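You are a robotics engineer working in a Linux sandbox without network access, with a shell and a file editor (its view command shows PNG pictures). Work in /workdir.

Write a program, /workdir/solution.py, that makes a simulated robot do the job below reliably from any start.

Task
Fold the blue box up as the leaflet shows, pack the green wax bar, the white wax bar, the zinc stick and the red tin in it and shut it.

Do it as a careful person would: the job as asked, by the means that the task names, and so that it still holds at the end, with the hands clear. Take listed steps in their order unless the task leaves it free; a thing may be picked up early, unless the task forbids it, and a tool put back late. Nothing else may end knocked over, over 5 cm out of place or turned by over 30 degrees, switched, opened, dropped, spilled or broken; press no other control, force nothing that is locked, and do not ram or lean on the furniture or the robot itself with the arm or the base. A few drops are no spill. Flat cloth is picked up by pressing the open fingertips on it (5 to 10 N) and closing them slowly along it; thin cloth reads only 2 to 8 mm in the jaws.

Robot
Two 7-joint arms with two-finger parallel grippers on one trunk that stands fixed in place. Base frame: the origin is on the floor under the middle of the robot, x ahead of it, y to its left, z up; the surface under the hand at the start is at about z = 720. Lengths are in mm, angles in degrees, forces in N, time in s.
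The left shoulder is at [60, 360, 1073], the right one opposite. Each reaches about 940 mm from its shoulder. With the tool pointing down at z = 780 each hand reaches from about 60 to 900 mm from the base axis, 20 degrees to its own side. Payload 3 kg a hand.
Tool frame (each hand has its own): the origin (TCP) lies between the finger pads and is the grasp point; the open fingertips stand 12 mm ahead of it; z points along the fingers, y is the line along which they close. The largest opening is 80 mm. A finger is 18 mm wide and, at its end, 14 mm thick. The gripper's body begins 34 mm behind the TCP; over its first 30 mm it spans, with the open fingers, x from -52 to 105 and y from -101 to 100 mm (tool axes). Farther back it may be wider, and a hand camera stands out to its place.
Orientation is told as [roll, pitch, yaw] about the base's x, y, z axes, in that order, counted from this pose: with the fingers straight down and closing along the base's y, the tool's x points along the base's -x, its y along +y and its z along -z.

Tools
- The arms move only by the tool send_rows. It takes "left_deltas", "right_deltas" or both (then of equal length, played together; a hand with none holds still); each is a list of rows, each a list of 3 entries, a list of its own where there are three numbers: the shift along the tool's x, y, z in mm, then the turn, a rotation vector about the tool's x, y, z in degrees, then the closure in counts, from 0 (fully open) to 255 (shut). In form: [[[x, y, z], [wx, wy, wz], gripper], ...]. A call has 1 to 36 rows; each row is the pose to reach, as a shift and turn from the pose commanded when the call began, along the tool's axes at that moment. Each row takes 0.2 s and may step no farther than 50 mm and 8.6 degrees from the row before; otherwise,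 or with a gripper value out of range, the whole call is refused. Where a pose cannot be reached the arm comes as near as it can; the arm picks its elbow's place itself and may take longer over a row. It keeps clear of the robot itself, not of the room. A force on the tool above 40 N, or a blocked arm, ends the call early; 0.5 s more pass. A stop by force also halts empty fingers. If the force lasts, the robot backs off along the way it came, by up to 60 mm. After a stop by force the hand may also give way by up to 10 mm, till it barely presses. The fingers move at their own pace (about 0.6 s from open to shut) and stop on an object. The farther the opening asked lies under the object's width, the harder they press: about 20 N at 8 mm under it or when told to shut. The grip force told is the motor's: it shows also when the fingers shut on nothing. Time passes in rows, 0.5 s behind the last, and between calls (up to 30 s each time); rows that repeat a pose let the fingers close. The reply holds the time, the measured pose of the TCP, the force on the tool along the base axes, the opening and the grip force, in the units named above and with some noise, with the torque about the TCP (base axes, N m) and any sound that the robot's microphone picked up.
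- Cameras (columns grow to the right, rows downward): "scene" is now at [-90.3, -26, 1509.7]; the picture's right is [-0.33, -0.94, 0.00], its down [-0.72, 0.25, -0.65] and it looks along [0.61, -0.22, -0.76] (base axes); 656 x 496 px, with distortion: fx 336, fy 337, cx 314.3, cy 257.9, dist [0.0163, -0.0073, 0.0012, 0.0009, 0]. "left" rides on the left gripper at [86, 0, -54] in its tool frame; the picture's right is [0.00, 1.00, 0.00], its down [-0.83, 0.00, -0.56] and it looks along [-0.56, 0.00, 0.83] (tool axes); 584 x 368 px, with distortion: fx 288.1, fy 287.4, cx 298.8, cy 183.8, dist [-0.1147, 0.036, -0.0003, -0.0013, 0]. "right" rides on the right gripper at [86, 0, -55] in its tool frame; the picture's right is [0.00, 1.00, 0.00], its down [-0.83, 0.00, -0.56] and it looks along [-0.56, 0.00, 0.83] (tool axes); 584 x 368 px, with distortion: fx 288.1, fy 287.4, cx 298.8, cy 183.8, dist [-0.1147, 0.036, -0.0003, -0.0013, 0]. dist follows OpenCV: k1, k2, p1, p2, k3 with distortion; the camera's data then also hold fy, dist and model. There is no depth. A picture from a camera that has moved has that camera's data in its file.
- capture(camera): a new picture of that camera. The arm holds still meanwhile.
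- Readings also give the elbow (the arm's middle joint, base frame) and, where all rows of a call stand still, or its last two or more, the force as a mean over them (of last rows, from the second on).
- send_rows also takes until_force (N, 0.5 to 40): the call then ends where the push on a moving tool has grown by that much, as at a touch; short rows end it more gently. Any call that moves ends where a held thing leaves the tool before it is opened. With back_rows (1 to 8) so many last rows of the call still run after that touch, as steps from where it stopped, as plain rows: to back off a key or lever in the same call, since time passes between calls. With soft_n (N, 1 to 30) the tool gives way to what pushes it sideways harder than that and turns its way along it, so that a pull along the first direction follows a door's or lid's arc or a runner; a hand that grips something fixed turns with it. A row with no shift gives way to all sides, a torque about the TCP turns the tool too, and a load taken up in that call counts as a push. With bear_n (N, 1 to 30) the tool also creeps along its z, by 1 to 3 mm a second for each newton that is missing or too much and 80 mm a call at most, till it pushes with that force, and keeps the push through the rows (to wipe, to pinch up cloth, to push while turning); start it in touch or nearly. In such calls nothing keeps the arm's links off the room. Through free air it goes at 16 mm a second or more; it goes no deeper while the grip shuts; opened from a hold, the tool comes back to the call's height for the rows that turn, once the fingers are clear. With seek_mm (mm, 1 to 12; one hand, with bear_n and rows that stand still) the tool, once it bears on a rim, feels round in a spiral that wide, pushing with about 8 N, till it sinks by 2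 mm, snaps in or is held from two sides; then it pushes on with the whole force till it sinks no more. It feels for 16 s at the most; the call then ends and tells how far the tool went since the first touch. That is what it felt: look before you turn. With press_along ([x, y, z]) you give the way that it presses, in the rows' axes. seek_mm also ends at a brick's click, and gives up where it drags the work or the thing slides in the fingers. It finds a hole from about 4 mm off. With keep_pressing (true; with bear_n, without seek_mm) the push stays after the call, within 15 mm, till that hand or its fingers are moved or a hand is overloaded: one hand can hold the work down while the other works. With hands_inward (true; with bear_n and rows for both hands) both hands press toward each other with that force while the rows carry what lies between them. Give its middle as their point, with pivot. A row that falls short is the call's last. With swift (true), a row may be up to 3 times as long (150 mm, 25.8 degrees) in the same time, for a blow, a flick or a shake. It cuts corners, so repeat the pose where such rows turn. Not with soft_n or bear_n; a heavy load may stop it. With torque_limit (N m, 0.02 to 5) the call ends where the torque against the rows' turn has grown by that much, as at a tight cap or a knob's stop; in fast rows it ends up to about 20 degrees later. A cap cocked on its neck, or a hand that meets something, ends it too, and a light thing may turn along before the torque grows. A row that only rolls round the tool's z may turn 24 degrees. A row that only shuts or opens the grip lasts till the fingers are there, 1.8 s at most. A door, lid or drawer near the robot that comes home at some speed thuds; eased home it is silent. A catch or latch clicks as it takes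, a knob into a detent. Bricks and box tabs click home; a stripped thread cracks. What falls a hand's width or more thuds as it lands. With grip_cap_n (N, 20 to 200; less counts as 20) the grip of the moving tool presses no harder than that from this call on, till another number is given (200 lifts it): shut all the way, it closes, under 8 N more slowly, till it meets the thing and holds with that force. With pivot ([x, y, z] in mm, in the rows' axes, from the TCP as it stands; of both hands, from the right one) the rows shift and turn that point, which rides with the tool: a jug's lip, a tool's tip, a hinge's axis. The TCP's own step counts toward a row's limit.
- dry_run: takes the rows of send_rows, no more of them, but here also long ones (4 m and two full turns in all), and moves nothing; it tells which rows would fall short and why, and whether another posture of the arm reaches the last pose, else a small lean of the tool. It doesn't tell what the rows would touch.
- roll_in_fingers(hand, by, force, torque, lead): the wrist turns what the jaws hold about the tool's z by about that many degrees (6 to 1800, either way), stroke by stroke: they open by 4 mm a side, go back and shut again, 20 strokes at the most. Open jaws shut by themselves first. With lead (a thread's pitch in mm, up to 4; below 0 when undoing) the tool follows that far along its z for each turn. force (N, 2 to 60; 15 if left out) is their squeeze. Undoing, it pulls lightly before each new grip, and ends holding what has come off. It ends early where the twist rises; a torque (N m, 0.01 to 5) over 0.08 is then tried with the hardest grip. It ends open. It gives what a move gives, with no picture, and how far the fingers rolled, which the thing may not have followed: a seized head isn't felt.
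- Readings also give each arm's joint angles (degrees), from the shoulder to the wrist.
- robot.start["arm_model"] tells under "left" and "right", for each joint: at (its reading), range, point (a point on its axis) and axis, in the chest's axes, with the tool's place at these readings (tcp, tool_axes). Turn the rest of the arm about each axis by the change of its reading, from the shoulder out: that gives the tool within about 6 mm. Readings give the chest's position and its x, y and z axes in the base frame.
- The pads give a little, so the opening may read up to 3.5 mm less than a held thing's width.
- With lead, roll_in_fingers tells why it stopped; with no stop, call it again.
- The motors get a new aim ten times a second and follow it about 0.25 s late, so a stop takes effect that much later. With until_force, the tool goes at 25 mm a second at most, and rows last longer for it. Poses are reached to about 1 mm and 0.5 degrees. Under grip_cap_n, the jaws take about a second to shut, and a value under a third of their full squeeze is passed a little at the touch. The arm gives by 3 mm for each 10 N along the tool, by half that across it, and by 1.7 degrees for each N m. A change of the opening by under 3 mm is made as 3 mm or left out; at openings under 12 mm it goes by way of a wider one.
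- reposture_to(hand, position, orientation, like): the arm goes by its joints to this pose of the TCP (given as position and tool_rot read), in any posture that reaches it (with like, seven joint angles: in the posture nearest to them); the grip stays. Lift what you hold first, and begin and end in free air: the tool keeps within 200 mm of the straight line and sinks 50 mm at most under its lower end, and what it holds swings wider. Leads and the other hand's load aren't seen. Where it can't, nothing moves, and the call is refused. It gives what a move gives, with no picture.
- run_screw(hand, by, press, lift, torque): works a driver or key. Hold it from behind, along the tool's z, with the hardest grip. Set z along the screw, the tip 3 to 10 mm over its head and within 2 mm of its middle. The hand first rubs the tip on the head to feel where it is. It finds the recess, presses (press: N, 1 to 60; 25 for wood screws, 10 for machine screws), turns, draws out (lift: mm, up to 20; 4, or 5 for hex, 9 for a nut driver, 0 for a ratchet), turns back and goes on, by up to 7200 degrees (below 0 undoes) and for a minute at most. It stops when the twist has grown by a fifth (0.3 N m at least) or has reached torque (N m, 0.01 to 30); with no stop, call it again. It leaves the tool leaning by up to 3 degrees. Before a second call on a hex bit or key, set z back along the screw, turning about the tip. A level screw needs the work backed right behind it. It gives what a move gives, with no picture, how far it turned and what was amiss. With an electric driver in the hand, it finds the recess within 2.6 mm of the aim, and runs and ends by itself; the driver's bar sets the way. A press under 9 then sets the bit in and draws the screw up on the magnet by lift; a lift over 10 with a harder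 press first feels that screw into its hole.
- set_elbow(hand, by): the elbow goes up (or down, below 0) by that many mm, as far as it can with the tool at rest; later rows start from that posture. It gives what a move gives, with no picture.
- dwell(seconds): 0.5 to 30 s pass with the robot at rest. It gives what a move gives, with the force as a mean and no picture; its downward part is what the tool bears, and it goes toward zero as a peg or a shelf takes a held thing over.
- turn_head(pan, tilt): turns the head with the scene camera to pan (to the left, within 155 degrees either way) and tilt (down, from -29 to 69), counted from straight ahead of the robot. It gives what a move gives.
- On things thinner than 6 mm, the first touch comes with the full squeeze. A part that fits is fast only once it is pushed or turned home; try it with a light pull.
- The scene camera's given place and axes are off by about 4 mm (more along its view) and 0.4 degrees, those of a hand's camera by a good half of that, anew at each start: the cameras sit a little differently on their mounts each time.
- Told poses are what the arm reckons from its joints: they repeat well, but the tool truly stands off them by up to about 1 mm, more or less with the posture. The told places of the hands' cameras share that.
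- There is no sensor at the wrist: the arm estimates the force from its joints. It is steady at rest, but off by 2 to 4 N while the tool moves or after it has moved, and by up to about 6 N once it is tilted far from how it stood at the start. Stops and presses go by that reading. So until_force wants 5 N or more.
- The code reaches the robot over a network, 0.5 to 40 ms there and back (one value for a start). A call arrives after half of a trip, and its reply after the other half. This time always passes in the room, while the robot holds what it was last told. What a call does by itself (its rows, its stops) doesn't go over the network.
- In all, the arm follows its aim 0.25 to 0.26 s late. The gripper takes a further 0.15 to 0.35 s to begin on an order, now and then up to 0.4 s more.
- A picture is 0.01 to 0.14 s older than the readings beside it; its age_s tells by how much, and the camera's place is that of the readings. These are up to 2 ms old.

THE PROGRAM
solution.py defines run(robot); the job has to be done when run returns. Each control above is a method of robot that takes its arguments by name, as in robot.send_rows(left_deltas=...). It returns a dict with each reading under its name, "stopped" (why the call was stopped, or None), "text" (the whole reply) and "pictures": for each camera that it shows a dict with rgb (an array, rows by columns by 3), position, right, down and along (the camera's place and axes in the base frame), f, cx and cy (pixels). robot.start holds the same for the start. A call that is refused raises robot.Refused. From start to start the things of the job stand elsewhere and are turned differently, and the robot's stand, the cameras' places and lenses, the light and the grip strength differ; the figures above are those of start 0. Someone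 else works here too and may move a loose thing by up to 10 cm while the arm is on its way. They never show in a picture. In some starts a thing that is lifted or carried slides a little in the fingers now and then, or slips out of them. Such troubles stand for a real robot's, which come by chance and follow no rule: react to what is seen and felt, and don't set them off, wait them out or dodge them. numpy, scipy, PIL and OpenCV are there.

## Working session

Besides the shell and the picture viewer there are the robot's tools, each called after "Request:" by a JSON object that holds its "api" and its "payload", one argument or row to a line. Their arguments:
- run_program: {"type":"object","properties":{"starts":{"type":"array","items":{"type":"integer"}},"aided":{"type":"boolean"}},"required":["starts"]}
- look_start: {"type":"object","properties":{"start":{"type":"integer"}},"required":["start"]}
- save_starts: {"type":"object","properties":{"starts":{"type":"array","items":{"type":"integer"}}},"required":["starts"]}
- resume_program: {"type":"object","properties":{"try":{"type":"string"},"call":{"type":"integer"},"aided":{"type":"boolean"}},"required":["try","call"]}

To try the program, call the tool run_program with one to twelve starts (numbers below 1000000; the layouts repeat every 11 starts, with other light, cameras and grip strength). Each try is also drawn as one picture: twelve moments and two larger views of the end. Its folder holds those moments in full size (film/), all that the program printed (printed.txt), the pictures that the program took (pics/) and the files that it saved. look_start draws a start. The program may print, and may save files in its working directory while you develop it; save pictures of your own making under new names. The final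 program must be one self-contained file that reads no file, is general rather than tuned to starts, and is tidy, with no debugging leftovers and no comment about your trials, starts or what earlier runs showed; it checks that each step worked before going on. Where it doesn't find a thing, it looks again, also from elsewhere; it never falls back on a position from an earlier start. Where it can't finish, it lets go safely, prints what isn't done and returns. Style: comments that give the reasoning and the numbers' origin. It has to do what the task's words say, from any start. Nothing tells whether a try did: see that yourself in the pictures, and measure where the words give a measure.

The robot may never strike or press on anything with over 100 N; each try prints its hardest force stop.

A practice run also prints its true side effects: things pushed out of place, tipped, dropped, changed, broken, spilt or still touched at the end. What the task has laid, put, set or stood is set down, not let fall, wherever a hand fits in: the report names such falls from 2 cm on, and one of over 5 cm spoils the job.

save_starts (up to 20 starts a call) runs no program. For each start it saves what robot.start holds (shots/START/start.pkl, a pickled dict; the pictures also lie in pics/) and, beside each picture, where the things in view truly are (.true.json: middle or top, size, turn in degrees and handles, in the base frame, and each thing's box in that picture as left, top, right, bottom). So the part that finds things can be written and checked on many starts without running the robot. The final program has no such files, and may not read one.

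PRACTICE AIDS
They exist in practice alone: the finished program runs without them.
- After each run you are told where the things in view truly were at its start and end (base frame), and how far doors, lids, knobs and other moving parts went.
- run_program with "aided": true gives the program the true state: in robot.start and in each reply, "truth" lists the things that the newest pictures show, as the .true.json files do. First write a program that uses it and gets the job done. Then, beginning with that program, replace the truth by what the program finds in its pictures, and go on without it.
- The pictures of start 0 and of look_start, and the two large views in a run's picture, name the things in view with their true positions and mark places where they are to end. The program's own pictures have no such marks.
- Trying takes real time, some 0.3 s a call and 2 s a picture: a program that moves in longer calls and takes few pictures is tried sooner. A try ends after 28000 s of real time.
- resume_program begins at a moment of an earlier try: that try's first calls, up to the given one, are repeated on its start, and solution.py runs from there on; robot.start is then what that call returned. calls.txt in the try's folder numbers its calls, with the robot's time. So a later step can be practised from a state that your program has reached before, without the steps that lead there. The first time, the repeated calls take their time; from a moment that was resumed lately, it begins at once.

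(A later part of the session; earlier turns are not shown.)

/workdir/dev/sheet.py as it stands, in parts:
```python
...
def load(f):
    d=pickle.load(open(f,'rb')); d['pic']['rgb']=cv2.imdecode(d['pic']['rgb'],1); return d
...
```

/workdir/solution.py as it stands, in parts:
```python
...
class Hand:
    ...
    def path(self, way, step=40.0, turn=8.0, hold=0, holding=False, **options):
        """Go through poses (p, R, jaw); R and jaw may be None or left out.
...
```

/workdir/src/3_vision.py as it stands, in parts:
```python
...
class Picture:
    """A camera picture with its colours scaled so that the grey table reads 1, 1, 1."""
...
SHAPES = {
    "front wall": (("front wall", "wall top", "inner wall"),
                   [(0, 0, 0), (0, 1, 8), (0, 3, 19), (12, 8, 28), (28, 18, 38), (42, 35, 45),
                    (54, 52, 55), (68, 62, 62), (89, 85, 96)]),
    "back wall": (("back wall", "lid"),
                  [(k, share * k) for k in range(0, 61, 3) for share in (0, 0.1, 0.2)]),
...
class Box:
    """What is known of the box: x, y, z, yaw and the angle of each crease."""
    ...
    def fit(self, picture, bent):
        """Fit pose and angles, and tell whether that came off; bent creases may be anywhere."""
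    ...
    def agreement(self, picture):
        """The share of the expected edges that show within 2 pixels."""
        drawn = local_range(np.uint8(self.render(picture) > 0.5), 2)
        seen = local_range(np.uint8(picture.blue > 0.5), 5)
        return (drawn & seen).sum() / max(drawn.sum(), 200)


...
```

```bash
cd /workdir && cut -c1-230 runs/140_start250/log.txt | head -150; cat runs/140_start250/printed.txt
```

```text
##### raise the back wall call 361 t700
look 363 a0.99 ERR[ 2.2 -0.5 -0.2] Sl93 Sr90 FEl91 FEr84 F87 T85 I96 BEl98 BEr96 fl10 | [542 -209 -165] Sl91 Sr89 T88 BEl94 BEr92
== the back wall raised t702
    bite 371 r -0 226 14 F -1 7 26 w74 [542 -206 -165] I91
    lifted 1 375 r 0 221 23 F -1 5 26 w70  fl36
look 383 a1.00 ERR[ 2.3 -0.2 -0.5] fl16 | [539 -205 -165] fl17
== the back wall raised t743
    lifted 395 r 1 244 62 F -1 2 -1 w50  FEr90 F89 B10 L11 fl43
    raised 398 r -0 83 56 F -0 7 2 w50  BEl99 BEr99 B91 L8
look 406 a0.99 B41 L8 fl26 |  BEl94 BEr92 B44 L3 fl29
##### fold the flap and the wings call 406 t794
look 408 a0.98 L4 | 
== the lid flap folded in t796
    wall top 414 l -1 -69 56 F 1 -1 24 w80 
    pinched 419 r 0 188 146 F -2 -0 -1 w3 
    turned 421 r 0 194 108 F -0 1 3 w3  fl102
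    left 424 r 1 159 192 F -0 -0 -2 w30  fl59
look 431 a0.99 L8 fl56 | 
look 433 a0.97 B48 L0 Wr-7 | 
== the right lid wing folded in t846
    pinched 445 r 114 167 110 F -1 -1 1 w2 [541 -207 -165] B46
    turned 447 r 96 148 127 F 3 -0 4 w2  Wr71
    left 450 r 123 173 166 F 1 -2 1 w30  Wr40
look 457 a0.99 ERR[ 2.5 -0.1 -0.6] B43 L4 Wr43 |  B44
== the right lid wing folded in t898
    straddled 467 r 91 164 128 F 0 1 -1 w80  B52
    pushed 474 r 42 158 130 F 5 2 2 w80 [543 -207 -164] B48 L5 Wr110
    sq45 476 r 88 156 129 F 1 1 -0 w60  B52 Wr61
    sq62 477 r 83 154 130 F 2 3 -1 w60 
    sq80 478 r 75 152 131 F 1 1 0 w60  Wr72
    sq96 479 r 72 152 132 F 2 1 -1 w54  Wr90
    sq110 480 r 70 152 132 F 1 -1 -1 w48  Wr103
    sq123 481 r 70 152 130 F 3 2 2 w39  Wr120
    sq136 482 r 70 152 127 F 1 3 -1 w29  Wr134
    sq148 483 r 69 150 124 F 0 3 3 w22  Wr145
   ! 484 row 3 (right): the held thing left the tool
    sq159 486 r 70 150 123 F 1 1 1 w12  Wr162
    squeezed 487 r 70 150 122 F 1 1 0 w12 
    left 492 r 99 229 157 F -1 1 0 w62  B45
look 499 a0.97 B48 L0 Wr103 |  L3 Wr97
look 501 a0.97 Wl-3 | 
== the left lid wing folded in t982
    pinched 513 r -113 166 110 F 1 2 -4 w2 
    turned 515 r -95 147 128 F -2 1 -0 w2  B48 Wl72
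    left 518 r -121 172 166 F 1 -0 -4 w30  B45 Wl40
look 525 a0.95 Wl38 | 
== the left lid wing folded in t1033
    straddled 536 r -91 161 130 F 1 -0 -3 w80  B53
    pushed 543 r -42 156 132 F -5 -1 1 w80  B51 Wl121
    sq45 545 r -88 154 131 F -0 -0 -1 w60  Wl67
    sq62 546 r -83 151 133 F -0 1 -1 w60 
    sq80 547 r -76 150 133 F -2 2 1 w60  Wl79
    sq96 548 r -71 149 134 F -2 2 1 w54  Wl99
   ! 549 row 3 (right): the held thing left the tool
    sq110 551 r -70 149 134 F -2 2 1 w48 [540 -207 -166] Wl103
    sq123 552 r -70 149 133 F -1 0 0 w39  Wl120
    sq136 553 r -69 148 130 F -1 1 2 w31  Wl131
    sq148 554 r -69 148 127 F -1 0 4 w22  Wl145
    sq159 555 r -69 147 125 F 1 4 2 w13  B53 Wl161
    squeezed 556 r -69 147 125 F -0 4 2 w13 
    left 561 r -98 227 160 F 2 1 -3 w62  B45
look 568 a0.97 Wl98 |  Wl96
##### pack the four things call 568 t1113
look 571 a0.95 Wr97 fl62 | 
green 573 0.65 (84 -247)
== the green wax bar packed t1124
carry green wax bar  [75. 48. 24.] 0 48.0 22 [ 580.6 -187.2  723. ]
grip 47.0 16.6
set green wax bar short 0.4 47.0
look 587 a0.94 ERR[ 2.9 -0.9 -0.3] | [542 -206 -166]
green 589 0.65 (-42 -11)
look 591 a0.95 ERR[ 2.2 -0.  -0.2] | 
white 593 0.58 (-88 -239)
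== the white wax bar packed t1160
carry white wax bar  [75. 48. 24.] 0 48.0 22 [ 500.8 -205.3  723. ]
grip 47.0 16.7
set white wax bar short 0.0 47.0
look 607 a0.94 ERR[ 2.1 -1.5 -0.3] | 
white 609 0.57 (41 -12)
look 611 a0.94 ERR[ 2.3 -1.  -0.3] | 
green 613 0.66 (-42 -11)
white 615 0.58 (41 -12)
== the wax bars pushed apart t1193
    part 620 r -14 -11 27 F 5 2 -1 w0 
    part 621 r 15 -12 28 F 1 3 -2 w0 
    part 622 r 0 -11 27 F 3 0 -1 w0 
look 626 a0.95 ERR[ 2.  -1.5 -0.2] | 
green 628 0.65 (-52 -12)
white 630 0.57 (52 -13)
look 632 a0.95 | 
zinc  634 0.73 (-38 -334)
== the zinc stick packed t1224
carry zinc stick  [70. 27. 26.] 0 70.0 10 [ 554.7 -252.2  723. ]
grip 68.4 18.6
set zinc stick short 0.3 68.4
look 647 a0.94 ERR[ 2.6 -0.9 -0.3] | 
zinc  649 0.72 (0 45)
look 651 a0.95 ERR[ 2.3 -0.9 -0.3] | 
red t 653 0.36 (61 -350)
== the red tin packed t1257
carry red tin  [48. 48. 22.] 0 48.0 22 [ 541.7 -196.2  723. ]
grip 46.4 16.7
set red tin short -0.2 46.4
look 667 a0.94 ERR[ 2.3 -1.6 -0.3] | 
red t 669 0.41 (-0 -11)
##### shut the lid call 669 t1286
look 672 a0.95 ERR[ 2.  -1.2 -0.2] B42 L5 | 
== the lid shut t1291
    shut49 678 r -22 225 97 F 1 3 -2 w80 [543 -208 -166]
    shut78 679 r -22 159 131 F -1 3 -1 w80  B72 L6
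    shut106 680 r -22 93 126 F 1 2 2 w80  B91 L16
    shut135 681 r -22 59 89 F 0 3 1 w80  L44
    shut164 682 r -22 46 52 F 1 1 1 w80  L73
    tuck 685 l 21 -70 53 F -1 -8 0 w80  fl92
    171 686 r -22 41 48 F 3 5 1 w80  B86 L85
    180 689 r -22 36 42 F 0 1 2 w80 [543 -206 -166] BEl89 BEr89 L93 fl86
look 695 a0.87 Sl90 F90 B86 L89 Wr100 fl59 | 
The box is folded, packed and shut.
```

View /workdir/runs/140_start250/film.png

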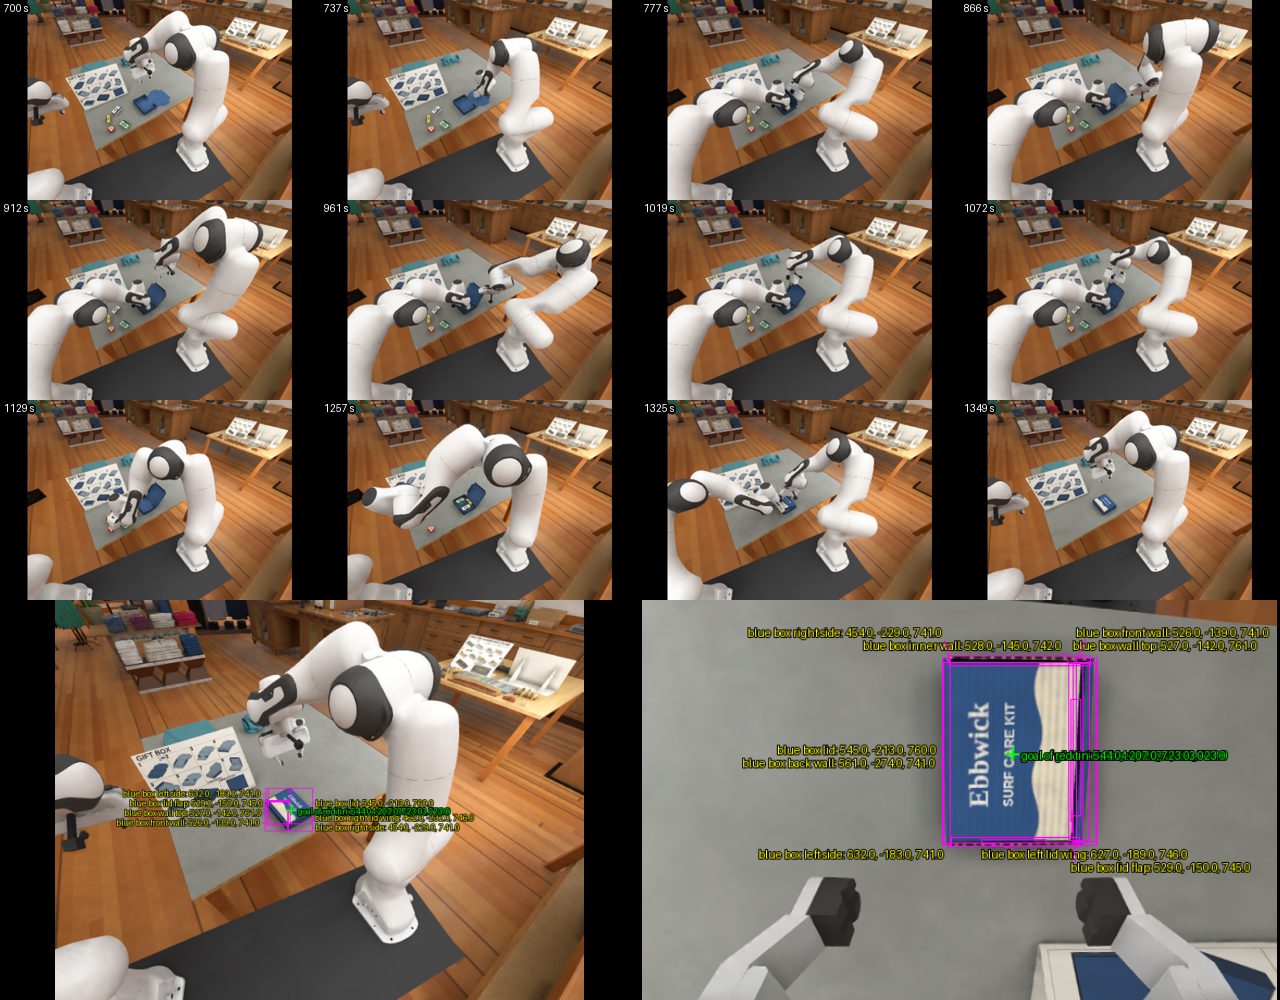

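```bash
cd /workdir && cp -r src dev/src_140 && cat src/1_head.py src/2_arm.py && sed -n 1,215p src/3_vision.py
```

```text
"""Fold the blue mailer box, pack four things in it and shut it.

The leaflet's way: sides up, front ears in, front wall up and rolled over until
its tabs sit in the floor's slots, back ears in, back wall up, wings and flap
folded, lid shut with wings and flap inside. The program keeps to it, except
that wings and flap are creased just before the back wall goes up, while the
table still backs the lid.

A crease keeps only about 0.6 of the angle it was bent to, so a panel that has
to stand by itself is bent to some 150 degrees. The flap is left springy on
purpose: wedged against the front wall, it is what holds the lid shut.

Units are mm, degrees, N and s. Box frame: origin on the table under the middle
of the floor, y toward the lid, z up.
"""
import re
from contextlib import suppress
from itertools import chain, product

import cv2
import numpy as np
from scipy.ndimage import distance_transform_edt, label, map_coordinates
from scipy.optimize import minimize
from scipy.spatial import KDTree
from scipy.spatial.transform import Rotation

TABLE = 720.0
X, Y, Z = np.eye(3)
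SHOULDER = {"left": np.array([60.0, 360.0]), "right": np.array([60.0, -360.0])}
TIP, FINGER = 12.0, 14.0  # a fingertip's lead over the TCP, and its thickness
DOWN = np.diag([-1.0, 1.0, -1.0])  # the tool's axes at roll = pitch = yaw = 0
CAMERA = np.array([86.0, 0.0, -55.0])  # the hand camera, in the tool frame
GIVE = np.array([0.3, 0.3, 0.42])  # how far an arm and the card under it yield, mm per N
SET_TIME = 7.0  # a held crease takes its set with a time constant of about 3 s


class Mishap(Exception):
    """A step went wrong in a way that a new look and another go may mend."""


class OutOfReach(Mishap):
    """The arm cannot get to a pose from the posture it is in."""


class GiveUp(Exception):
    """The job cannot be finished."""


def sin(angle):
    return np.sin(np.radians(angle))


def cos(angle):
    return np.cos(np.radians(angle))


def bearing(v):
    return np.degrees(np.arctan2(v[1], v[0]))


def wrap(angle):
    return (angle + 180) % 360 - 180


def norm(v):
    return np.linalg.norm(v, axis=-1)


def rot(axis, angle):
    return cv2.Rodrigues(np.radians(angle) * np.asarray(axis, float))[0]


def upright(camera_side):
    """Tool axes with the fingers straight down and the hand camera on that side."""
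    return np.stack([camera_side, np.cross(-Z, camera_side), -Z], axis=1)


def leaning(camera_side, angle):
    """As upright, with the wrist leaning toward the camera's side by that angle."""
    return upright(camera_side) @ rot(Y, -angle)


# ---------------------------------------------------------------- the arms

class Link:
    """The robot, its newest readings and its two hands."""

    def __init__(self, robot):
        self.robot, self.reply = robot, robot.start
        self.left, self.right = Hand(self, "left"), Hand(self, "right")


class Hand:
    """One arm, driven by poses in the base frame: (p, R, jaw) is its command."""

    def __init__(self, link, name):
        self.link, self.robot, self.name = link, link.robot, name
        self.side = 1 if name == "right" else -1
        self.p, self.R = self.pose()
        self.jaw = self.read("gripper_width")
        self.zero = np.zeros(3)

    def read(self, what):
        return self.link.reply[f"{self.name}_{what}"]

    def pose(self):
        turn = Rotation.from_euler("xyz", self.read("tool_rot"), degrees=True)
        return np.array(self.read("position"), float), turn.as_matrix() @ DOWN

    def point(self, in_tool):
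        """Where a point of the tool is measured to be."""
        p, R = self.pose()
        return p + R @ in_tool

    def tare(self):
        self.zero = np.array(self.read("contact_force"), float)

    def force(self):
        return self.read("contact_force") - self.zero

    def path(self, way, step=40.0, turn=8.0, hold=0, holding=False, **options):
        """Go through poses (p, R, jaw); R and jaw may be None or left out.

        Card that gives way between the jaws also reads as a held thing leaving
        the tool, so that stop counts as a mishap only when holding is set.
        """
        poses = [(self.p, self.R, self.jaw)]
        for goal in way:
            p0, R0, _ = last = poses[-1]
            p, R, jaw = (old if new is None else new
                         for new, old in zip((*goal, None, None), last))
            swing = Rotation.from_matrix(R0.T @ R).as_rotvec(degrees=True)
            count = int(max(1, np.ceil(norm(p - p0) / step), np.ceil(norm(swing) / turn)))
            poses += [(p0 + (p - p0) * k, R0 @ rot(swing, k), jaw)
                      for k in np.arange(1, count + 1) / count]
        poses = poses[1:] + poses[-1:] * hold
        while poses:
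            batch = poses[:36]
            rows = [[(self.R.T @ (p - self.p)).tolist(),
                     Rotation.from_matrix(self.R.T @ R).as_rotvec(degrees=True).tolist(),
                     int(round(np.clip(255 * (1 - jaw / 80), 0, 255)))] for p, R, jaw in batch]
            reply = self.robot.send_rows(**{self.name + "_deltas": rows}, **options)
            self.link.reply = reply
            self.p, self.R, self.jaw = batch[-1]
            played = len(batch)
            if reply["stopped"] or "out of reach" in reply["text"]:
                self.p, self.R = self.pose()
                why = reply["stopped"]
                other = self.link.left if self.name == "right" else self.link.right
                pressing = other.p, other.R
                if why:  # a stop also takes the push off the other hand
                    other.p, other.R = other.pose()
                row = re.search(r"row (\d+).*held thing", why or "")
                if holding or not row:
                    self.jaw = self.jaw if holding else self.read("gripper_width")
                    raise Mishap(why) if why else OutOfReach(f"the {self.name} arm falls short")
                other.move(*pressing, step=3, hold=1)
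                played = max(1, int(row.group(1)) - 1)
            poses = poses[played:]

    def move(self, p, R=None, jaw=None, **options):
        self.path([(p, R, jaw)], **options)

    def set_jaw(self, jaw, **options):
        """Open or shut on the spot; the first row lasts until the fingers are there."""
        self.move(None, None, jaw, hold=2, **options)
        return self.read("gripper_width")

    def dwell(self, seconds):
        self.link.reply = self.robot.dwell(seconds=seconds)

    def press(self, force):
        """Settle on a push straight down, with no sideways load left."""
        for trial in range(4):
            lack = force * Z - self.force()
            if trial and abs(lack[2]) < 2.5 and norm(lack[:2]) < 3.5:
                break
            self.move(self.p - GIVE * lack, step=4, hold=2)

    def hold_down(self, point, camera_side, lean, jaw, force=24.0, height=110.0):
        """Pin the card to the table with the fingertips, the wrist leaning out of the way."""
        R, corner = leaning(camera_side, lean), np.array([9 * np.sign(lean), 0, TIP])
        p = point - R @ corner
        self.fly(p + 70 * Z, R, jaw, height)
        self.move(p + 8 * Z, hold=2)
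        self.tare()
        self.move(p - 2 * Z, step=3, hold=2)
        self.press(force)
        if abs(self.point(corner)[2] - point[2]) > 6:
            raise Mishap(f"the {self.name} hand found no hold on the box")

    def lower_to(self, p):
        """Go down to p, or until the load touches; tell how far short of p that was."""
        try:
            self.move(p, step=5, hold=1, holding=True, until_force=7)
        except Mishap as mishap:
            if "force on the tool changed" not in str(mishap):
                raise
        return self.pose()[0][2] - p[2]

    def rise(self, height):
        """Take off any push gently, then go straight up to that height over the table."""
        p = self.pose()[0]
        if p[2] - self.p[2] > 2:
            self.move(p + 4 * Z, step=4)
        if self.p[2] < TABLE + height - 1:
            with suppress(OutOfReach):  # the next flight finds another posture
                self.move(np.array([*self.p[:2], TABLE + height]))

    def twist(self, p, R):
        """How far that pose turns the last joint from the middle of its +-164 degrees.

        The hand is mounted 45 degrees off that middle.
        """
        Q = R @ DOWN
        yaw = bearing([Q[0, 0] + Q[1, 1], Q[1, 0] - Q[0, 1]])
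        return wrap(yaw - bearing(p[:2] - SHOULDER[self.name]) - 45 * self.side)

    def fly(self, p, R, jaw=None, height=110.0):
        """Travel at that height to the spot over p, and leave the descent to the caller.

        The posture asked for swings the elbow outward, so the two wrists can
        work close together.
        """
        self.rise(min(height, 130))
        if jaw is not None and abs(jaw - self.read("gripper_width")) > 1.5:
            self.move(None, None, jaw, grip_cap_n=200)
        top = np.array([*p[:2], max(p[2], TABLE + height)])
        swing = self.side * bearing(p[:2] - SHOULDER[self.name])
        like = [swing - 35, 25, 35, 120, -21, 35, -45 - self.side * self.twist(p, R)]
        angles = Rotation.from_matrix(R @ DOWN).as_euler("xyz", degrees=True)
        try:
            self.link.reply = self.robot.reposture_to(
                hand=self.name, position=top.tolist(), orientation=angles.tolist(), like=like)
        except self.robot.Refused:  # close to the shoulder, rows reach where this does not
            self.move(top, R)
        self.p, self.R = top, R
        if self.link.reply["stopped"]:
            self.p, self.R = self.pose()
            raise Mishap(self.link.reply["stopped"])


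# ---------------------------------------------------------------- pictures

class Picture:
    """A camera picture with its colours scaled so that the grey table reads 1, 1, 1."""

    def __init__(self, data, bias=0.0):
        self.data = data
        self.eye = np.array(data["position"], float) + bias
        self.axes = np.array([data["right"], data["down"], data["along"]], float)
        rgb = np.asarray(data["rgb"], np.float32) + 4
        self.rgb, self.dazzled = rgb / 150, rgb[..., 1] > 254
        self.open = np.ones(rgb.shape[:2], np.float32)  # where no finger is in the way
        well_lit = (rgb.mean(2) > 0.7 * rgb.mean()) & (rgb.mean(2) < 225)
        for _ in range(3):  # under a strong colour cast, little of the table passes at first
            grey = well_lit & (self.rgb.min(2) > 0.72 * self.rgb.max(2))
            if grey.any():
                self.rgb = rgb / np.median(rgb[grey], axis=0)
        red, green, blue = self.shares()
        # The card's blue share tops its red share by 0.3; teal cloth has as much green as blue.
        self.blue = ramp(blue - red, 0.05, 0.21) * ramp(blue - green, 0.02, 0.05)

    def shares(self):
        return np.moveaxis(self.rgb / self.rgb.sum(2, keepdims=True), 2, 0)

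    def project(self, points):
        d = (points - self.eye) @ self.axes.T
        x, y = np.moveaxis(np.clip(d[..., :2] / np.maximum(d[..., 2:], 1), -2, 2), -1, 0)
        k1, k2, p1, p2, k3 = self.data["dist"]
        r2 = x * x + y * y
        k = 1 + r2 * (k1 + r2 * (k2 + r2 * k3))
        u = x * k + 2 * p1 * x * y + p2 * (r2 + 2 * x * x)
        v = y * k + p1 * (r2 + 2 * y * y) + 2 * p2 * x * y
        return np.stack([self.data["f"] * u + self.data["cx"],
                         self.data["fy"] * v + self.data["cy"]], axis=-1)

    def paint_over(self, points):
        """Black out what those points enclose."""
        hull = cv2.convexHull(np.int32(self.project(points)))
        cv2.fillConvexPoly(self.rgb, hull, (0.1,) * 3)
        cv2.fillConvexPoly(self.open, hull, 0)

    def sample(self, image, points):
        """The image's values where those points show, and 0 outside the picture."""
        u, v = np.moveaxis(self.project(points), -1, 0)
        return map_coordinates(image.astype(np.float32, copy=False), [v, u], order=1)


def ramp(value, low, high):
    return np.clip((value - low) / (high - low), 0, 1)


def local_range(image, size):
    return cv2.morphologyEx(image, cv2.MORPH_GRADIENT, np.ones((size, size)))


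# Maps of the table top cover all that lies in front of the robot.
CELL, CORNER = 3.0, np.array([150.0, -1150.0])
GRID = np.stack(np.meshgrid(np.arange(CORNER[0], 1650, CELL), np.arange(CORNER[1], 750, CELL),
                            [TABLE], indexing="ij"), axis=-1)[:, :, 0]


def stamp(polygons, shape, corner):
    """A map that is 1 inside those convex polygons."""
    image = np.zeros(shape, np.float32)
    for polygon in polygons:
        cells = (polygon[:, :2] - corner)[:, ::-1] / CELL
        cv2.fillConvexPoly(image, np.round(16 * cells).astype(np.int32), 1, shift=4)
    return image


def best_match(evidence, template_at, yaws, region=1):
    """The score, x, y and yaw at which a turned template suits a map best."""
    found = []
    for yaw in yaws:
        score = cv2.filter2D(evidence, -1, template_at(yaw), borderType=cv2.BORDER_CONSTANT)
        score *= region
        cell = np.unravel_index(score.argmax(), score.shape)
        found.append((score[cell], *GRID[cell][:2], float(yaw)))
    return max(found)


# ---------------------------------------------------------------- the box

CARD = 3.0  # the creases lie at half of this thickness
HALF_X, HALF_Y, WALL, LID = 91.5, 69.0, 39.0, 128.0


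class Panel:
    """A panel of the flat blank: its outline runs along its crease and out from it."""

    def __init__(self, parent, hinge, out, outline, along=X):
        self.parent, self.hinge, self.out = parent, np.array([*hinge, CARD / 2]), out
        self.width = max(w for _, w in outline)
        self.outline = np.array([self.hinge + s * along + w * out for s, w in outline])


def even(*half):
    return [*half, *((-s, w) for s, w in reversed(half))]


# The blank as measured in pictures of it lying flat.
SIDES = {"left": -1, "right": 1}
PANELS = {
    "floor": Panel(None, (0, -HALF_Y), Y, even((HALF_X, 0), (HALF_X, 2 * HALF_Y))),
    "front wall": Panel("floor", (0, -HALF_Y), -Y, even((92.5, 0), (92.5, WALL))),
    "wall top": Panel("front wall", (0, -108), -Y, even((89, 0), (89, 7))),
    "inner wall": Panel("wall top", (0, -115), -Y, even((89, 0), (86.5, 37))),
    "back wall": Panel("floor", (0, HALF_Y), Y, even((92.5, 0), (92.5, WALL))),
    "lid": Panel("back wall", (0, 108), Y, even((87, 0), (87, LID))),
    "lid flap": Panel("lid", (0, 236), Y, even((82, 0), (70, 30))),
}
for _side, _x in SIDES.items():
    PANELS[f"{_side} side"] = Panel("floor", (_x * HALF_X, 0), _x * X,
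                                    even((66.5, 0), (66.5, WALL)), Y)
    PANELS[f"{_side} tab"] = Panel("inner wall", (_x * 50, -152), -Y, even((18, 0), (18, 3)))
    PANELS[f"{_side} lid wing"] = Panel("lid", (_x * 87, 108), _x * X, [
        (5, 0), (9, 10), (18, 19), (41, 31), (110, 31), (121, 0)], Y)
    for _end, _y, _w in (("front", -1, 50), ("back", 1, 46)):
        PANELS[f"{_side} {_end} ear"] = Panel(f"{_side} side", (_x * HALF_X, _y * 66.5), _y * Y, [
            (3.5, 0), (3.5, _w), (25, _w), (37.5, _w - 15), (37.5, 0)], _x * X)

# Creases that bend together, with the shapes they pass through from flat to finished.
SHAPES = {
    "front wall": (("front wall", "wall top", "inner wall"),
                   [(0, 0, 0), (0, 1, 8), (0, 3, 19), (12, 8, 28), (28, 18, 38), (42, 35, 45),
                    (54, 52, 55), (68, 62, 62), (89, 85, 96)]),
    "back wall": (("back wall", "lid"),
                  [(k, share * k) for k in range(0, 61, 3) for share in (0, 0.1, 0.2)]),
    "lid": (("back wall", "lid"),
            [*((k, 0) for k in range(0, 54, 3)), *((54, k) for k in range(0, 57, 3)),
             *((k, k + 3) for k in range(54, 90, 2))]),
}
EARS = [name for name in PANELS if name.endswith("ear")]


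class Box:
    """What is known of the box: x, y, z, yaw and the angle of each crease."""

    def __init__(self):
        self.state = dict.fromkeys(["x", "y", "z", "yaw", *PANELS], 0.0)

    def __getitem__(self, name):
        return self.state[name]

    @property
    def axes(self):
        return rot(Z, self["yaw"])

    def at(self, x, y, z=0.0):
        """A point of the box frame in the base frame."""
        return [self["x"], self["y"], TABLE + self["z"]] + self.axes @ [x, y, z]

    def sheets(self):
        """Each panel's outline and normal in the base frame."""
        frames = {None: (self.axes, self.at(0, 0))}
        for name, panel in PANELS.items():
            R, origin = frames[panel.parent]
            bend = rot([panel.out[1], -panel.out[0], 0], self[name])
            R, origin = frames[name] = R @ bend, origin + R @ (panel.hinge - bend @ panel.hinge)
            yield origin + panel.outline @ R.T, R[:, 2]

    def render(self, picture):
        """Where the picture should be blue: on the card's faces, but not on its cut edges."""
        fine, (rows, columns), layers = 3, picture.blue.shape, []
        for name, (outline, normal) in zip(PANELS, self.sheets()):
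            half = normal * CARD / 2 * np.sign(normal @ (picture.eye - outline[0]))
            pixels = picture.project(np.vstack([outline + half, outline - half]))
            pixels = np.round(16 * ((pixels + 0.5) * fine - 0.5)).astype(np.int32)
            level = round((outline[:, 2].mean() - TABLE - self["z"]) / 18)
            rim = 255 if name in ("front wall", "wall top", "back wall", "lid") else 0  # creases
            layers += [(level, rim, cv2.convexHull(pixels)), (level, 255, pixels[:len(outline)])]
        image = np.zeros((rows * fine, columns * fine), np.uint8)
        for _, shade, pixels in sorted(layers, key=lambda layer: layer[:2]):
            cv2.fillConvexPoly(image, pixels, shade, shift=4)
        return cv2.resize(image, (columns, rows), interpolation=cv2.INTER_AREA) / np.float32(255)

    def render_with(self, picture, name, value):
        kept, self.state[name] = self[name], value
        image = self.render(picture)
        self.state[name] = kept
        return image

    def search(self, picture, spread):
        """Find the box anywhere in the picture, turned by up to that much from its last yaw."""
        rays = [outline - picture.eye for outline, _ in self.sheets()]
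        eye = picture.eye - self.at(0, 0, CARD)
        plan = [eye - ray * eye[2] / ray[:, 2:] for ray in rays]  # as it shows against the table

        def template(turn):
            return stamp([p @ rot(Z, turn).T for p in plan], (191, 191), -95 * CELL)

        evidence = picture.sample(1.6 * picture.blue - 0.6, GRID + CARD * Z)
        _, x, y, turn = best_match(evidence, template, np.arange(-spread, spread + 1, 5))
        self.state.update(x=x, y=y, yaw=self["yaw"] + turn)

    def scan(self, picture, name):
        """Try a crease in every shape it can rest in; tell which pixels that can change."""
        angles = np.arange(-6.0, 112, 2)
        if name in EARS:  # they are straight until their side is bent far in, which splays them
            angles = np.arange(-44.0, 112, 2) if self[PANELS[name].parent] > 70 else np.zeros(1)
        names, shapes = SHAPES.get(name, ([name], angles[:, None]))
        images = []
        for shape in shapes:
            self.state.update(zip(names, shape))
            images.append(self.render(picture))
        best = np.argmin([(picture.open * (image - picture.blue) ** 2).sum() for image in images])
        self.state.update(zip(names, shapes[best]))
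        return cv2.dilate(np.ptp(images, axis=0), np.ones((15, 15))) > 0.5

    def refine(self, picture, names, blurs, trusted=True):
        """Gauss-Newton on the blurred edges; those that a hand hides show no edge to pull at."""
        for blur in blurs:
            def soft(image):
                return cv2.GaussianBlur(image, (0, 0), blur)
```

```bash
cd /workdir && cat src/4_plan.py && sed -n 286,368p src/6_job.py; cat dev/t_lid.py; ls runs/140_start250 | head -50
```

```text
# ---------------------------------------------------------------- room on the table

def hidden_by_arms(picture, link):
    """The cells that the arms may hide, each link taken as 120 mm in radius."""
    rays = GRID - picture.eye
    rays /= norm(rays)[..., None]
    hidden = np.zeros(GRID.shape[:2], bool)
    for hand in (link.left, link.right):
        shoulder, elbow, tool = [*SHOULDER[hand.name], 1073], hand.read("elbow"), hand.pose()[0]
        for point in (*np.linspace(shoulder, elbow, 5), *np.linspace(elbow, tool + 300 * Z, 6),
                      *np.linspace(tool + 300 * Z, tool, 5)):
            sight = point - picture.eye
            hidden |= rays @ sight > np.sqrt(max(0, sight @ sight - 120 ** 2))
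    return hidden


def depth_in(region):
    """A map of how far each cell lies inside that region; negative outside."""
    return CELL * (distance_transform_edt(region) - distance_transform_edt(~region))


def cores(region, radius):
    """The parts of a region that a disc of that radius fits in."""
    return depth_in(depth_in(region) > radius) > -radius


def lookup(chart, points):
    cells = (np.asarray(points)[..., :2] - CORNER) / CELL
    return map_coordinates(chart, np.moveaxis(cells, -1, 0), order=1, mode="nearest")


def placed(points, poses):
    """Box-frame points (x, y) as they lie for each box pose (x, y, yaw)."""
    x, y, yaw = np.moveaxis(np.asarray(poses, float)[..., None], -2, 0)
    u, v = np.transpose(points)
    return np.stack([x + u * cos(yaw) - v * sin(yaw), y + u * sin(yaw) + v * cos(yaw)], axis=-1)


def lattice(*ranges):
    axes = np.meshgrid(*(np.arange(low, high + 1.0, step) for low, high, step in ranges))
    return np.stack(axes, axis=-1).reshape(-1, len(ranges))


def short_of(value, wanted):
    return np.maximum(0, wanted - value)


BLANK = np.vstack([lattice((-130, 130, 20), (-116, 220, 24)),
                   lattice((-85, 85, 17), (-155, 266, 21))])

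# The panels in the order of work, with points that the hand needs 45 mm of room around.
# At a station the lid points to the robot's right, so the box's left is its far side, where
# the gripper's body reaches toward the leaflet, and its right is near the shoulder.
WORK = {"left side": [(-217, 45)], "right side": [(153, 45)],
        "right front ear": [(0, -90)], "left front ear": [(-145, -90), (-95, -180)],
        "front wall": [(-20, -230)], "left back ear": [(-145, 90)], "right back ear": [(120, 95)],
        "back wall": [(0, 340)], "lid flap": [(0, 200)],
        "right lid wing": [(190, 215)], "left lid wing": [(-205, 163), (-215, 250)],
        "lid": [(110, 140)]}


class Table:
    """Maps of the distance to the table's edge and to all that must stay untouched."""

    def __init__(self, picture, hidden, box):
        rgb = cv2.GaussianBlur(picture.rgb, (0, 0), 1)
        light = np.log(rgb.mean(2))
        grey = (picture.sample(rgb.min(2) / rgb.max(2), GRID) > 0.86) & ~hidden
        step = picture.sample(local_range(light, 3), GRID)
        light = picture.sample(light, GRID)
        # Bare table is grey and evenly lit, and it comes in large patches. Blank and leaflet cut
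        # off smaller ones; those that are the leaflet's own paper are 0.16 to 0.4 lighter.
        patches = label(cores(grey & (abs(light) < 0.5) & (step < 0.045), 9))[0]
        sizes = np.bincount(patches.ravel(), minlength=2)[1:]
        shades = np.bincount(patches.ravel(), light.ravel(), 2)[1:] / np.maximum(sizes, 1)
        cut_off = (sizes * CELL ** 2 > 100 ** 2) & (shades < shades[sizes.argmax()] + 0.07)
        bare = np.isin(patches, 1 + np.flatnonzero(cut_off | (sizes > 0.2 * sizes.max())))
        if bare.sum() * CELL ** 2 < 400 ** 2:
            raise Mishap("the table does not show")
        # It goes on into the shadows at the foot of things.
        gap, nearest = distance_transform_edt(~bare, return_indices=True)
        bare |= grey & (gap * CELL < 30) & (light < light[tuple(nearest)] + 0.03)
        floor = (picture.sample(rgb[..., 0] / rgb[..., 2], GRID) > 1.4) & ~hidden
        self.edge = self.rectangle(GRID[bare][::7], GRID[floor][::7])
        on_blank = depth_in(stamp([p for p, _ in box.sheets()], bare.shape, CORNER) > 0) > -12
        self.clutter = (self.edge > 15) & ~bare & ~hidden & ~on_blank
        # For now only what is far larger than the things; the 25 gives it back its corners.
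        self.room = depth_in(~cores(self.clutter, 70)) - 25
        self.clutter &= (patches == 0) | (self.room < 0)

    @staticmethod
    def rectangle(inner, outer):
        """The depth in the rectangle about the inner points that takes in fewest outer ones."""
        def depth(points, yaw):
            axes = rot(Z, yaw)[:, :2]
            low, high = np.percentile(inner @ axes, [0.1, 99.9], axis=0)
            return np.minimum(points @ axes - low, high - points @ axes).min(-1)

        yaw = min(np.arange(-45, 45, 0.5), key=lambda yaw: (depth(outer, yaw) > -15).sum())
        return depth(GRID, yaw)

    def set_apart(self, things):
        """Once the things are found, all other clutter counts as an obstacle."""
        for thing in things:
            self.clutter &= (norm(GRID - thing.place) > thing.radius + 30) | (self.room < -35)
        self.room = depth_in(~cores(self.clutter, 18))

    def lack(self, poses, name):
        """By how many mm box poses (x, y, yaw) fall short for the work on that panel.

        Upright, a hand reaches some 780 mm from its shoulder. Nearer than 335 mm its
        elbow is at the limit, and the arm swings about to get there.
        """
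        far = placed([(-110, -105), (-66, -49), (0, 0)], poses) - SHOULDER["left"]
        near = placed([*WORK[name], (0, 100), (0, 200)], poses) - SHOULDER["right"]
        return norm(np.stack([
            short_of(755, norm(far).max(-1)), short_of(norm(near).min(-1), 350),
            short_of(lookup(self.room, placed(WORK[name], poses)).min(-1), 45),
            short_of(lookup(self.room, placed(BLANK[BLANK[:, 0] < -120], poses)).min(-1), 25),
            short_of(lookup(self.edge, placed([(92, -110), (92, 236)], poses)).min(-1), 25)], -1))

    def choose_stations(self):
        """The box pose for each panel: one for all, unless the leaflet leaves too little room."""
        poses = lattice((380, 660, 5), (-290, -130, 10), (176, 194, 3))
        lacks = {name: self.lack(poses, name) for name in WORK}
        awkward = (0.3 * norm(poses - [540, -205, 191])
                   + 2 * sum(np.minimum(lack, 20) for lack in lacks.values()))
        stations, chosen = {}, None
        for name, lack in lacks.items():
            if chosen is None or lack[chosen] > lack.min() + 8:
                chosen = (2 * lack ** 2 + awkward).argmin()
            stations[name] = poses[chosen]
        return stations

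    def choose_route(self, start, station):
        """Box poses from start to station, by way of the halfway pose that keeps clearest."""
        end = np.array([*station[:2], start[2] + wrap(station[2] - start[2])])
        halfway = (start + end) / 2 + lattice((-80, 80, 20), (-160, 80, 20), (-40, 40, 20))
        routes = np.concatenate([np.linspace(start, halfway, 10),
                                 np.linspace(halfway, end, 10)[1:]]).swapaxes(0, 1)
        room = lookup(self.room, placed(BLANK, routes)).min(2)
        edge = lookup(self.edge, placed([(0, -20), (0, 150)], routes)).min(2)
        # No more is asked on the way than its two ends have.
        cost = sum(short_of(gap, np.linspace(*np.minimum(gap[0, [0, -1]], wanted), 19)) ** 2
                   for gap, wanted in ((room, 35), (edge, 70))).sum(1)
        return routes[(cost + (np.diff(routes, axis=1) ** 2).sum((1, 2)) / 100).argmin()]

    def choose_parking(self, thing, others, route, stations):
        """A place for that thing, clear of the others, the route and the stations to come.

        By the last station it should lie before the box's front, so that it can be
        carried in low, not over the lid. None means that it lies well where it is.
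        """
        spots = np.vstack([thing.place, GRID[::3, ::3][self.edge[::3, ::3] > 20]])
        last = stations["lid"]
        x, y, _ = ((spots - [*last[:2], TABLE]) @ rot(Z, last[2])).T
        hands = np.vstack([BLANK, lattice((-160, 160, 20), (-125, 295, 20))])
        used = [*placed(BLANK, route), *placed(hands, list(stations.values()))]
        if "front wall" in stations:  # the fingers need a lane to roll it up
            used.append(placed(lattice((-15, 15, 15), (-270, -150, 20)), stations["front wall"]))
        lacks = [short_of(KDTree(np.vstack(used)).query(spots[:, :2])[0], thing.radius + 25),
                 3 * short_of(lookup(self.edge, spots), thing.size[0] / 2 + 22),
                 short_of(lookup(self.room, spots), 90),
                 short_of(735, norm(spots[:, :2] - SHOULDER["right"])),
                 *(short_of(norm(spots - other.place), other.radius + 62) for other in others),
                 (y > -60) * (18 if "right back ear" in stations else 35)]
        lack = norm(np.transpose(lacks))
        if lack[0] < lack.min() + 12:
            return None
        awkward = 0.1 * np.hypot(x, y) + 0.7 * short_of(lookup(self.room, spots), 150)
        return spots[(lack ** 2 + awkward).argmin()]

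    def choose_opening(self, place, solid):
        """A spot near that place where a thing can lie or topple clear of those solid points."""
        spots = GRID[::3, ::3][self.edge[::3, ::3] > 20]
        reach = norm(spots[:, :2] - SHOULDER["right"])
        tall = solid[solid[:, 2] > TABLE + 55]  # as high as the gripper's body
        lacks = [short_of(KDTree(solid[:, :2]).query(spots[:, :2])[0], 80),
                 3 * short_of(KDTree(tall[:, :2]).query(spots[:, :2])[0], 180),
                 3 * short_of(lookup(self.edge, spots), 80),
                 short_of(lookup(self.room, spots), 130),
                 short_of(reach, 400), short_of(700, reach)]
        return spots[(np.square(lacks).sum(0) + norm(spots - place)).argmin()]

    def choose_way(self, start, end, others):
        """Points to carry a thing along: over bare table, where a slip would do least harm."""
        halfway = (start + end) / 2 + lattice((-150, 150, 25), (-50, 50, 50), (0, 0, 1))
        ways = np.concatenate([np.linspace(start, halfway, 7),
                               np.linspace(halfway, end, 7)[1:]]).swapaxes(0, 1)
        lacks = [short_of(lookup(self.room, ways), 75), 2 * short_of(lookup(self.edge, ways), 35),
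                 *(short_of(norm(ways - other.place), other.radius + 35) / 2 for other in others)]
        cost = np.square(lacks).sum((0, 2))
        return ways[(cost + 20 * norm(np.diff(ways, axis=1)).sum(1)).argmin()]


        finally:
            thing.place = np.array([*hand.point(-R.T @ grip)[:2], TABLE])
            thing.trail = way[::-4]
        thing.yaw += swing
        hand.move(None, None, min(80, held + 6 + 20 * awkward), hold=3)
        hand.move(hand.p + 30 * Z, step=10)
        if thing.standing:
            self.topple(thing)
        hand.rise(170)

    def take(self, thing, p, width):
        """Go down to p and grip; with no width given, grip whatever depth the fingers reach."""
        hand = self.right
        try:
            hand.move(p + (60 if thing.upset else 30) * Z)
            if hand.lower_to(p) > 4:
                if width:
                    raise Mishap(f"the fingers met something beside the {thing.name}")
                hand.move(hand.pose()[0] + 3 * Z)
            hand.move(None, None, width - 10 if width else 5, hold=6, grip_cap_n=20)
            held = hand.read("gripper_width")
            log("grip", held, hand.read("gripper_force"))  # DEV
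            if held < 16 or width and abs(held + 1.5 - width) > 4:  # the pads give 1.5
                raise Mishap(f"the jaws did not get the {thing.name}")
        except Mishap:
            thing.upset, thing.misses = True, thing.misses + 1
            raise
        thing.misses = 0
        return held

    def way_out(self, thing):
        """The short shift that takes a thing clearest of what hems it in."""
        solid = self.around(thing)
        solid = KDTree(solid[solid[:, 2] > TABLE + 9, :2])
        rim = thing.place + thing.rim(thing.yaw, 0)

        def crowding(shift):
            passed = np.vstack([rim + k * shift for k in (0.3, 0.6, 1)])
            return short_of(solid.query(passed[:, :2])[0], 25).sum()

        return min((rot(Z, turn) @ [18, 0, 0] for turn in range(0, 360, 15)), key=crowding)

    def slide(self, thing, shift):
        """Draw a thing along by its top, unless it lies up on something; tell whether it went."""
        hand, top = self.right, thing.place + (thing.size[2] + TIP) * Z
        hand.fly(top, upright(self.easier(top, self.box.axes[:, 1])), 0, height=170)
        hand.move(top + 50 * Z, hold=2)
        hand.tare()
        low = hand.lower_to(top) < CARD + 4
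        if low:
            hand.press(6)
            note(hand, "on top")  # DEV
            hand.move(hand.p + shift, step=1.5, hold=1)
            note(hand, "drawn %s" % shift)  # DEV
            thing.place = thing.place + shift
        hand.rise(170)
        return low

    def topple(self, thing):
        """Tip a standing thing over, away from the table's edge."""
        hand, (along, across, _) = self.right, rot(Z, thing.yaw).T
        ahead = max(across, -across,
                    key=lambda ahead: lookup(self.table.edge, [thing.place + 60 * ahead])[0])
        _, thickness, height = thing.size
        p = thing.place + (40 - thickness / 2) * ahead + (0.72 * height + TIP) * Z
        hand.fly(p - 8 * ahead, upright(self.easier(p, along)), 80, height=130)
        hand.lower_to(p - 8 * ahead)
        # The pad rises as it pushes, so that the thing tips and does not slide.
        hand.path([(p,), (p + 14 * ahead + 9 * Z,), (p + 38 * ahead + 12 * Z,)], step=3)

    def clear_way(self, name):
        """Plan the box's route to that panel's station, and set aside what is in the way."""
        route = self.table.choose_route(self.box_pose(), self.stations[name])
        coming = dict(list(self.stations.items())[list(WORK).index(name):])
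        loose = [thing for thing in self.things if thing not in self.packed]
        for thing in loose:
            def parking():
                others = [other for other in loose if other is not thing]
                return self.table.choose_parking(thing, others, route, coming)

            def parked():
                self.left_away()
                self.look_for(thing, thing.trail)
"""t_lid.py file.pkl [bent,...] [name=value ...]: refit a kept picture and draw it"""
import sys,os,pickle; sys.path.insert(0,'/workdir'); f=os.path.abspath(sys.argv[1]); os.chdir('/tmp')
import solution as S, numpy as np, cv2
d=pickle.load(open(f,'rb')); d['pic']['rgb']=cv2.imdecode(d['pic']['rgb'],1); P=S.Picture(d['pic'],d['bias'])
b=S.Box(); b.state=dict(d['state'])
for a in sys.argv[3:]: k,v=a.split('='); b.state[k]=float(v)
ok=b.fit(P,[n for n in sys.argv[2].split(',') if n]); T=d['truth']
print(ok,'%.2f'%b.agreement(P),[round(b[k],1) for k in('x','y','yaw')],T and (T['blue box']['centre'],T['blue box']['yaw']))
for n in('back wall','lid','lid flap','left lid wing','right lid wing'): print(n,round(b[n]),n in T and T[n]['now'])
im=cv2.resize(d['pic']['rgb'][...,::-1],None,fx=2,fy=2); r=cv2.resize(b.render(P),None,fx=2,fy=2)
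im[S.local_range(np.uint8(r>.5),2)>0]=(0,0,255); cv2.imwrite('/tmp/o.png',im)
c361.pkl
c363.pkl
c383.pkl
c406.pkl
c408.pkl
c431.pkl
c433.pkl
c457.pkl
c499.pkl
c501.pkl
c525.pkl
c568.pkl
c571.pkl
c573.pkl
c587.pkl
c589.pkl
c591.pkl
c593.pkl
c607.pkl
c609.pkl
c611.pkl
c613.pkl
c615.pkl
c626.pkl
c628.pkl
c630.pkl
c632.pkl
c634.pkl
c647.pkl
c649.pkl
c651.pkl
c653.pkl
c667.pkl
c669.pkl
c672.pkl
c695.pkl
calls.pkl
calls.txt
d363_hand.pkl
d383_hand.pkl
d406_hand.pkl
d408_hand.pkl
d431_hand.pkl
d433_hand.pkl
d457_hand.pkl
d499_hand.pkl
d501_hand.pkl
d525_hand.pkl
d568_hand.pkl
d571_hand.pkl
```

```bash
cd /workdir && sed -n 215,262p src/3_vision.py; cat > dev/t_shape.py <<'E'
import sys,os,pickle,glob; sys.path.insert(0,'/workdir'); os.chdir('/tmp')
import solution as S, numpy as np, cv2
from multiprocessing import Pool
cases=[(363,'lid flap'),(383,'lid flap'),(406,'lid flap'),(408,'lid flap'),(431,'lid flap'),(433,'right lid wing'),(457,'right lid wing'),(499,'right lid wing'),(501,'left lid wing'),(525,'left lid wing'),(568,'left lid wing')]
V={'shares':S.SHAPES['back wall'],'fixed':(("back wall","lid"),[(k,0.07*k) for k in range(0,64,3)])}
def one(a):
    (c,name),v=a
    S.SHAPES['back wall']=V[v]
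    d=pickle.load(open(f'/workdir/runs/140_start250/d{c}_hand.pkl','rb')); d['pic']['rgb']=cv2.imdecode(d['pic']['rgb'],1); P=S.Picture(d['pic'],d['bias'])
    b=S.Box(); b.state=dict(d['state']); ok=b.fit(P,['back wall',name]); T=d['truth']
    return f"{c} {v:7s}{ok} {b.agreement(P):.2f} dxy {b['x']-T['blue box']['centre'][0]:.1f} {b['y']-T['blue box']['centre'][1]:.1f} "+' '.join(f"{n[:7]} {b[n]:.0f}/{T[n]['now'] if n in T else -99:.0f}" for n in('back wall','lid','lid flap','left lid wing','right lid wing'))
with Pool(4) as p: print('\n'.join(p.map(one,[(c,v) for c in cases for v in V])))
E
nproc; time python3 dev/t_shape.py
```

```text
            seen, drawn = soft(picture.blue), soft(self.render(picture))
            near = (seen > 0.04) & (seen < 0.96) & trusted
            miss = (seen - drawn)[near]
            weight = np.clip(1 - (miss / 0.8) ** 2, 0, 1)
            slope = np.array([
                soft(self.render_with(picture, name, self[name] + 0.7)
                     - self.render_with(picture, name, self[name] - 0.7))[near] / 1.4
                for name in names]) * weight
            damping = 0.02 * np.eye(len(names))
            for name, change in zip(names, np.linalg.solve(slope @ slope.T + damping,
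                                                           slope @ (miss * weight))):
                self.state[name] += np.clip(change, -3 * blur, 3 * blur)

    def fit(self, picture, bent):
        """Fit pose and angles, and tell whether that came off; bent creases may be anywhere."""
        unsure = np.any([self.scan(picture, name) for name in bent], axis=0)
        self.refine(picture, ["x", "y", "yaw"], (8, 8, 6, 4, 3, 2, 2), ~unsure)
        for name in bent:
            self.scan(picture, name)
        # Panels that stand inside the outline show too little to be followed all the time.
        loose = [name for name in PANELS if name in bent or abs(self[name]) > 10
                 and not name.endswith(("ear", "top", "inner wall"))]
        self.refine(picture, ["x", "y", "yaw", *loose], (2, 1.5, 1, 1))
        return self.agreement(picture) > 0.62  # the shut lid's print hides a quarter

    def agreement(self, picture):
        """The share of the expected edges that show within 2 pixels."""
        drawn = local_range(np.uint8(self.render(picture) > 0.5), 2)
        seen = local_range(np.uint8(picture.blue > 0.5), 5)
        return (drawn & seen).sum() / max(drawn.sum(), 200)


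# ---------------------------------------------------------------- the four things

class Thing:
    """A thing to pack: its size, its colour, and where and how it was seen to lie."""

    def __init__(self, name, size, colour):
        self.name, self.flat, self.colour = name, np.array(size, float), colour
        self.size = self.flat  # length, width and height as it lies now
        self.radius = size[0] / 2 if self.round else norm(self.size[:2]) / 2
        self.place, self.yaw = None, 0.0
        self.trail = ()  # where it was carried last, in case it fell on the way
        self.upset = False  # after a mishap, any of its faces may be up
        self.misses = 0  # grips that failed or slipped since it was last set down

    @property
2
363 shares True 0.99 dxy 2.2 -0.5 back wa -1/-0 lid 0/0 lid fla 10/0 left li 0/0 right l 0/0
363 fixed  True 0.99 dxy 2.1 -0.5 back wa -1/-0 lid 0/0 lid fla 10/0 left li 0/0 right l 0/0
383 shares True 1.00 dxy 2.3 -0.2 back wa -0/-0 lid 0/0 lid fla 16/17 left li 0/0 right l 0/0
383 fixed  True 1.00 dxy 2.3 -0.2 back wa 0/-0 lid 0/0 lid fla 15/17 left li 0/0 right l 0/0
406 shares True 0.99 dxy 1.0 0.7 back wa 41/44 lid 8/3 lid fla 26/29 left li 0/0 right l 0/0
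406 fixed  True 0.81 dxy 1.8 -0.7 back wa 48/44 lid 3/3 lid fla 16/29 left li 0/0 right l 0/0
408 shares True 0.98 dxy 1.7 -0.0 back wa 44/44 lid 4/3 lid fla 28/29 left li 0/0 right l 0/0
408 fixed  True 0.98 dxy 1.8 -0.0 back wa 45/44 lid 3/3 lid fla 30/29 left li 0/0 right l 0/0
431 shares True 0.99 dxy 1.7 -0.3 back wa 41/44 lid 8/3 lid fla 56/59 left li 0/0 right l 0/0
431 fixed  True 0.98 dxy 1.9 -0.1 back wa 45/44 lid 3/3 lid fla 57/59 left li 0/0 right l 0/0
433 shares True 0.97 dxy 0.8 -0.7 back wa 48/44 lid 0/3 lid fla 58/59 left li 0/0 right l -7/0
433 fixed  True 0.98 dxy 1.1 -0.4 back wa 45/44 lid 3/3 lid fla 57/59 left li 0/0 right l -4/0
457 shares True 0.99 dxy 2.5 -0.1 back wa 43/44 lid 4/1 lid fla 56/59 left li 0/0 right l 43/40
457 fixed  True 0.99 dxy 2.3 0.4 back wa 43/44 lid 3/1 lid fla 57/59 left li 0/0 right l 44/40
499 shares True 0.97 dxy 0.6 -0.3 back wa 48/45 lid 0/3 lid fla 58/59 left li 0/0 right l 103/97
499 fixed  True 0.97 dxy 1.0 0.1 back wa 46/45 lid 3/3 lid fla 57/59 left li 0/0 right l 101/97
501 shares True 0.97 dxy 1.5 -0.6 back wa 48/45 lid 0/3 lid fla 57/59 left li -3/0 right l 101/97
501 fixed  True 0.98 dxy 1.3 -0.4 back wa 46/45 lid 3/3 lid fla 57/59 left li -1/0 right l 101/97
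525 shares True 0.95 dxy 0.2 -1.4 back wa 47/44 lid 0/2 lid fla 57/59 left li 38/40 right l 103/97
525 fixed  True 0.97 dxy 0.8 -1.0 back wa 45/44 lid 3/2 lid fla 57/59 left li 40/40 right l 101/97
568 shares True 0.97 dxy 0.8 -0.2 back wa 48/45 lid 0/3 lid fla 58/59 left li 98/96 right l 101/97
568 fixed  True 0.98 dxy 0.9 -0.1 back wa 45/45 lid 3/3 lid fla 57/59 left li 98/96 right l 100/97
real	0m14.084s
user	0m25.185s
sys	0m1.371s
```

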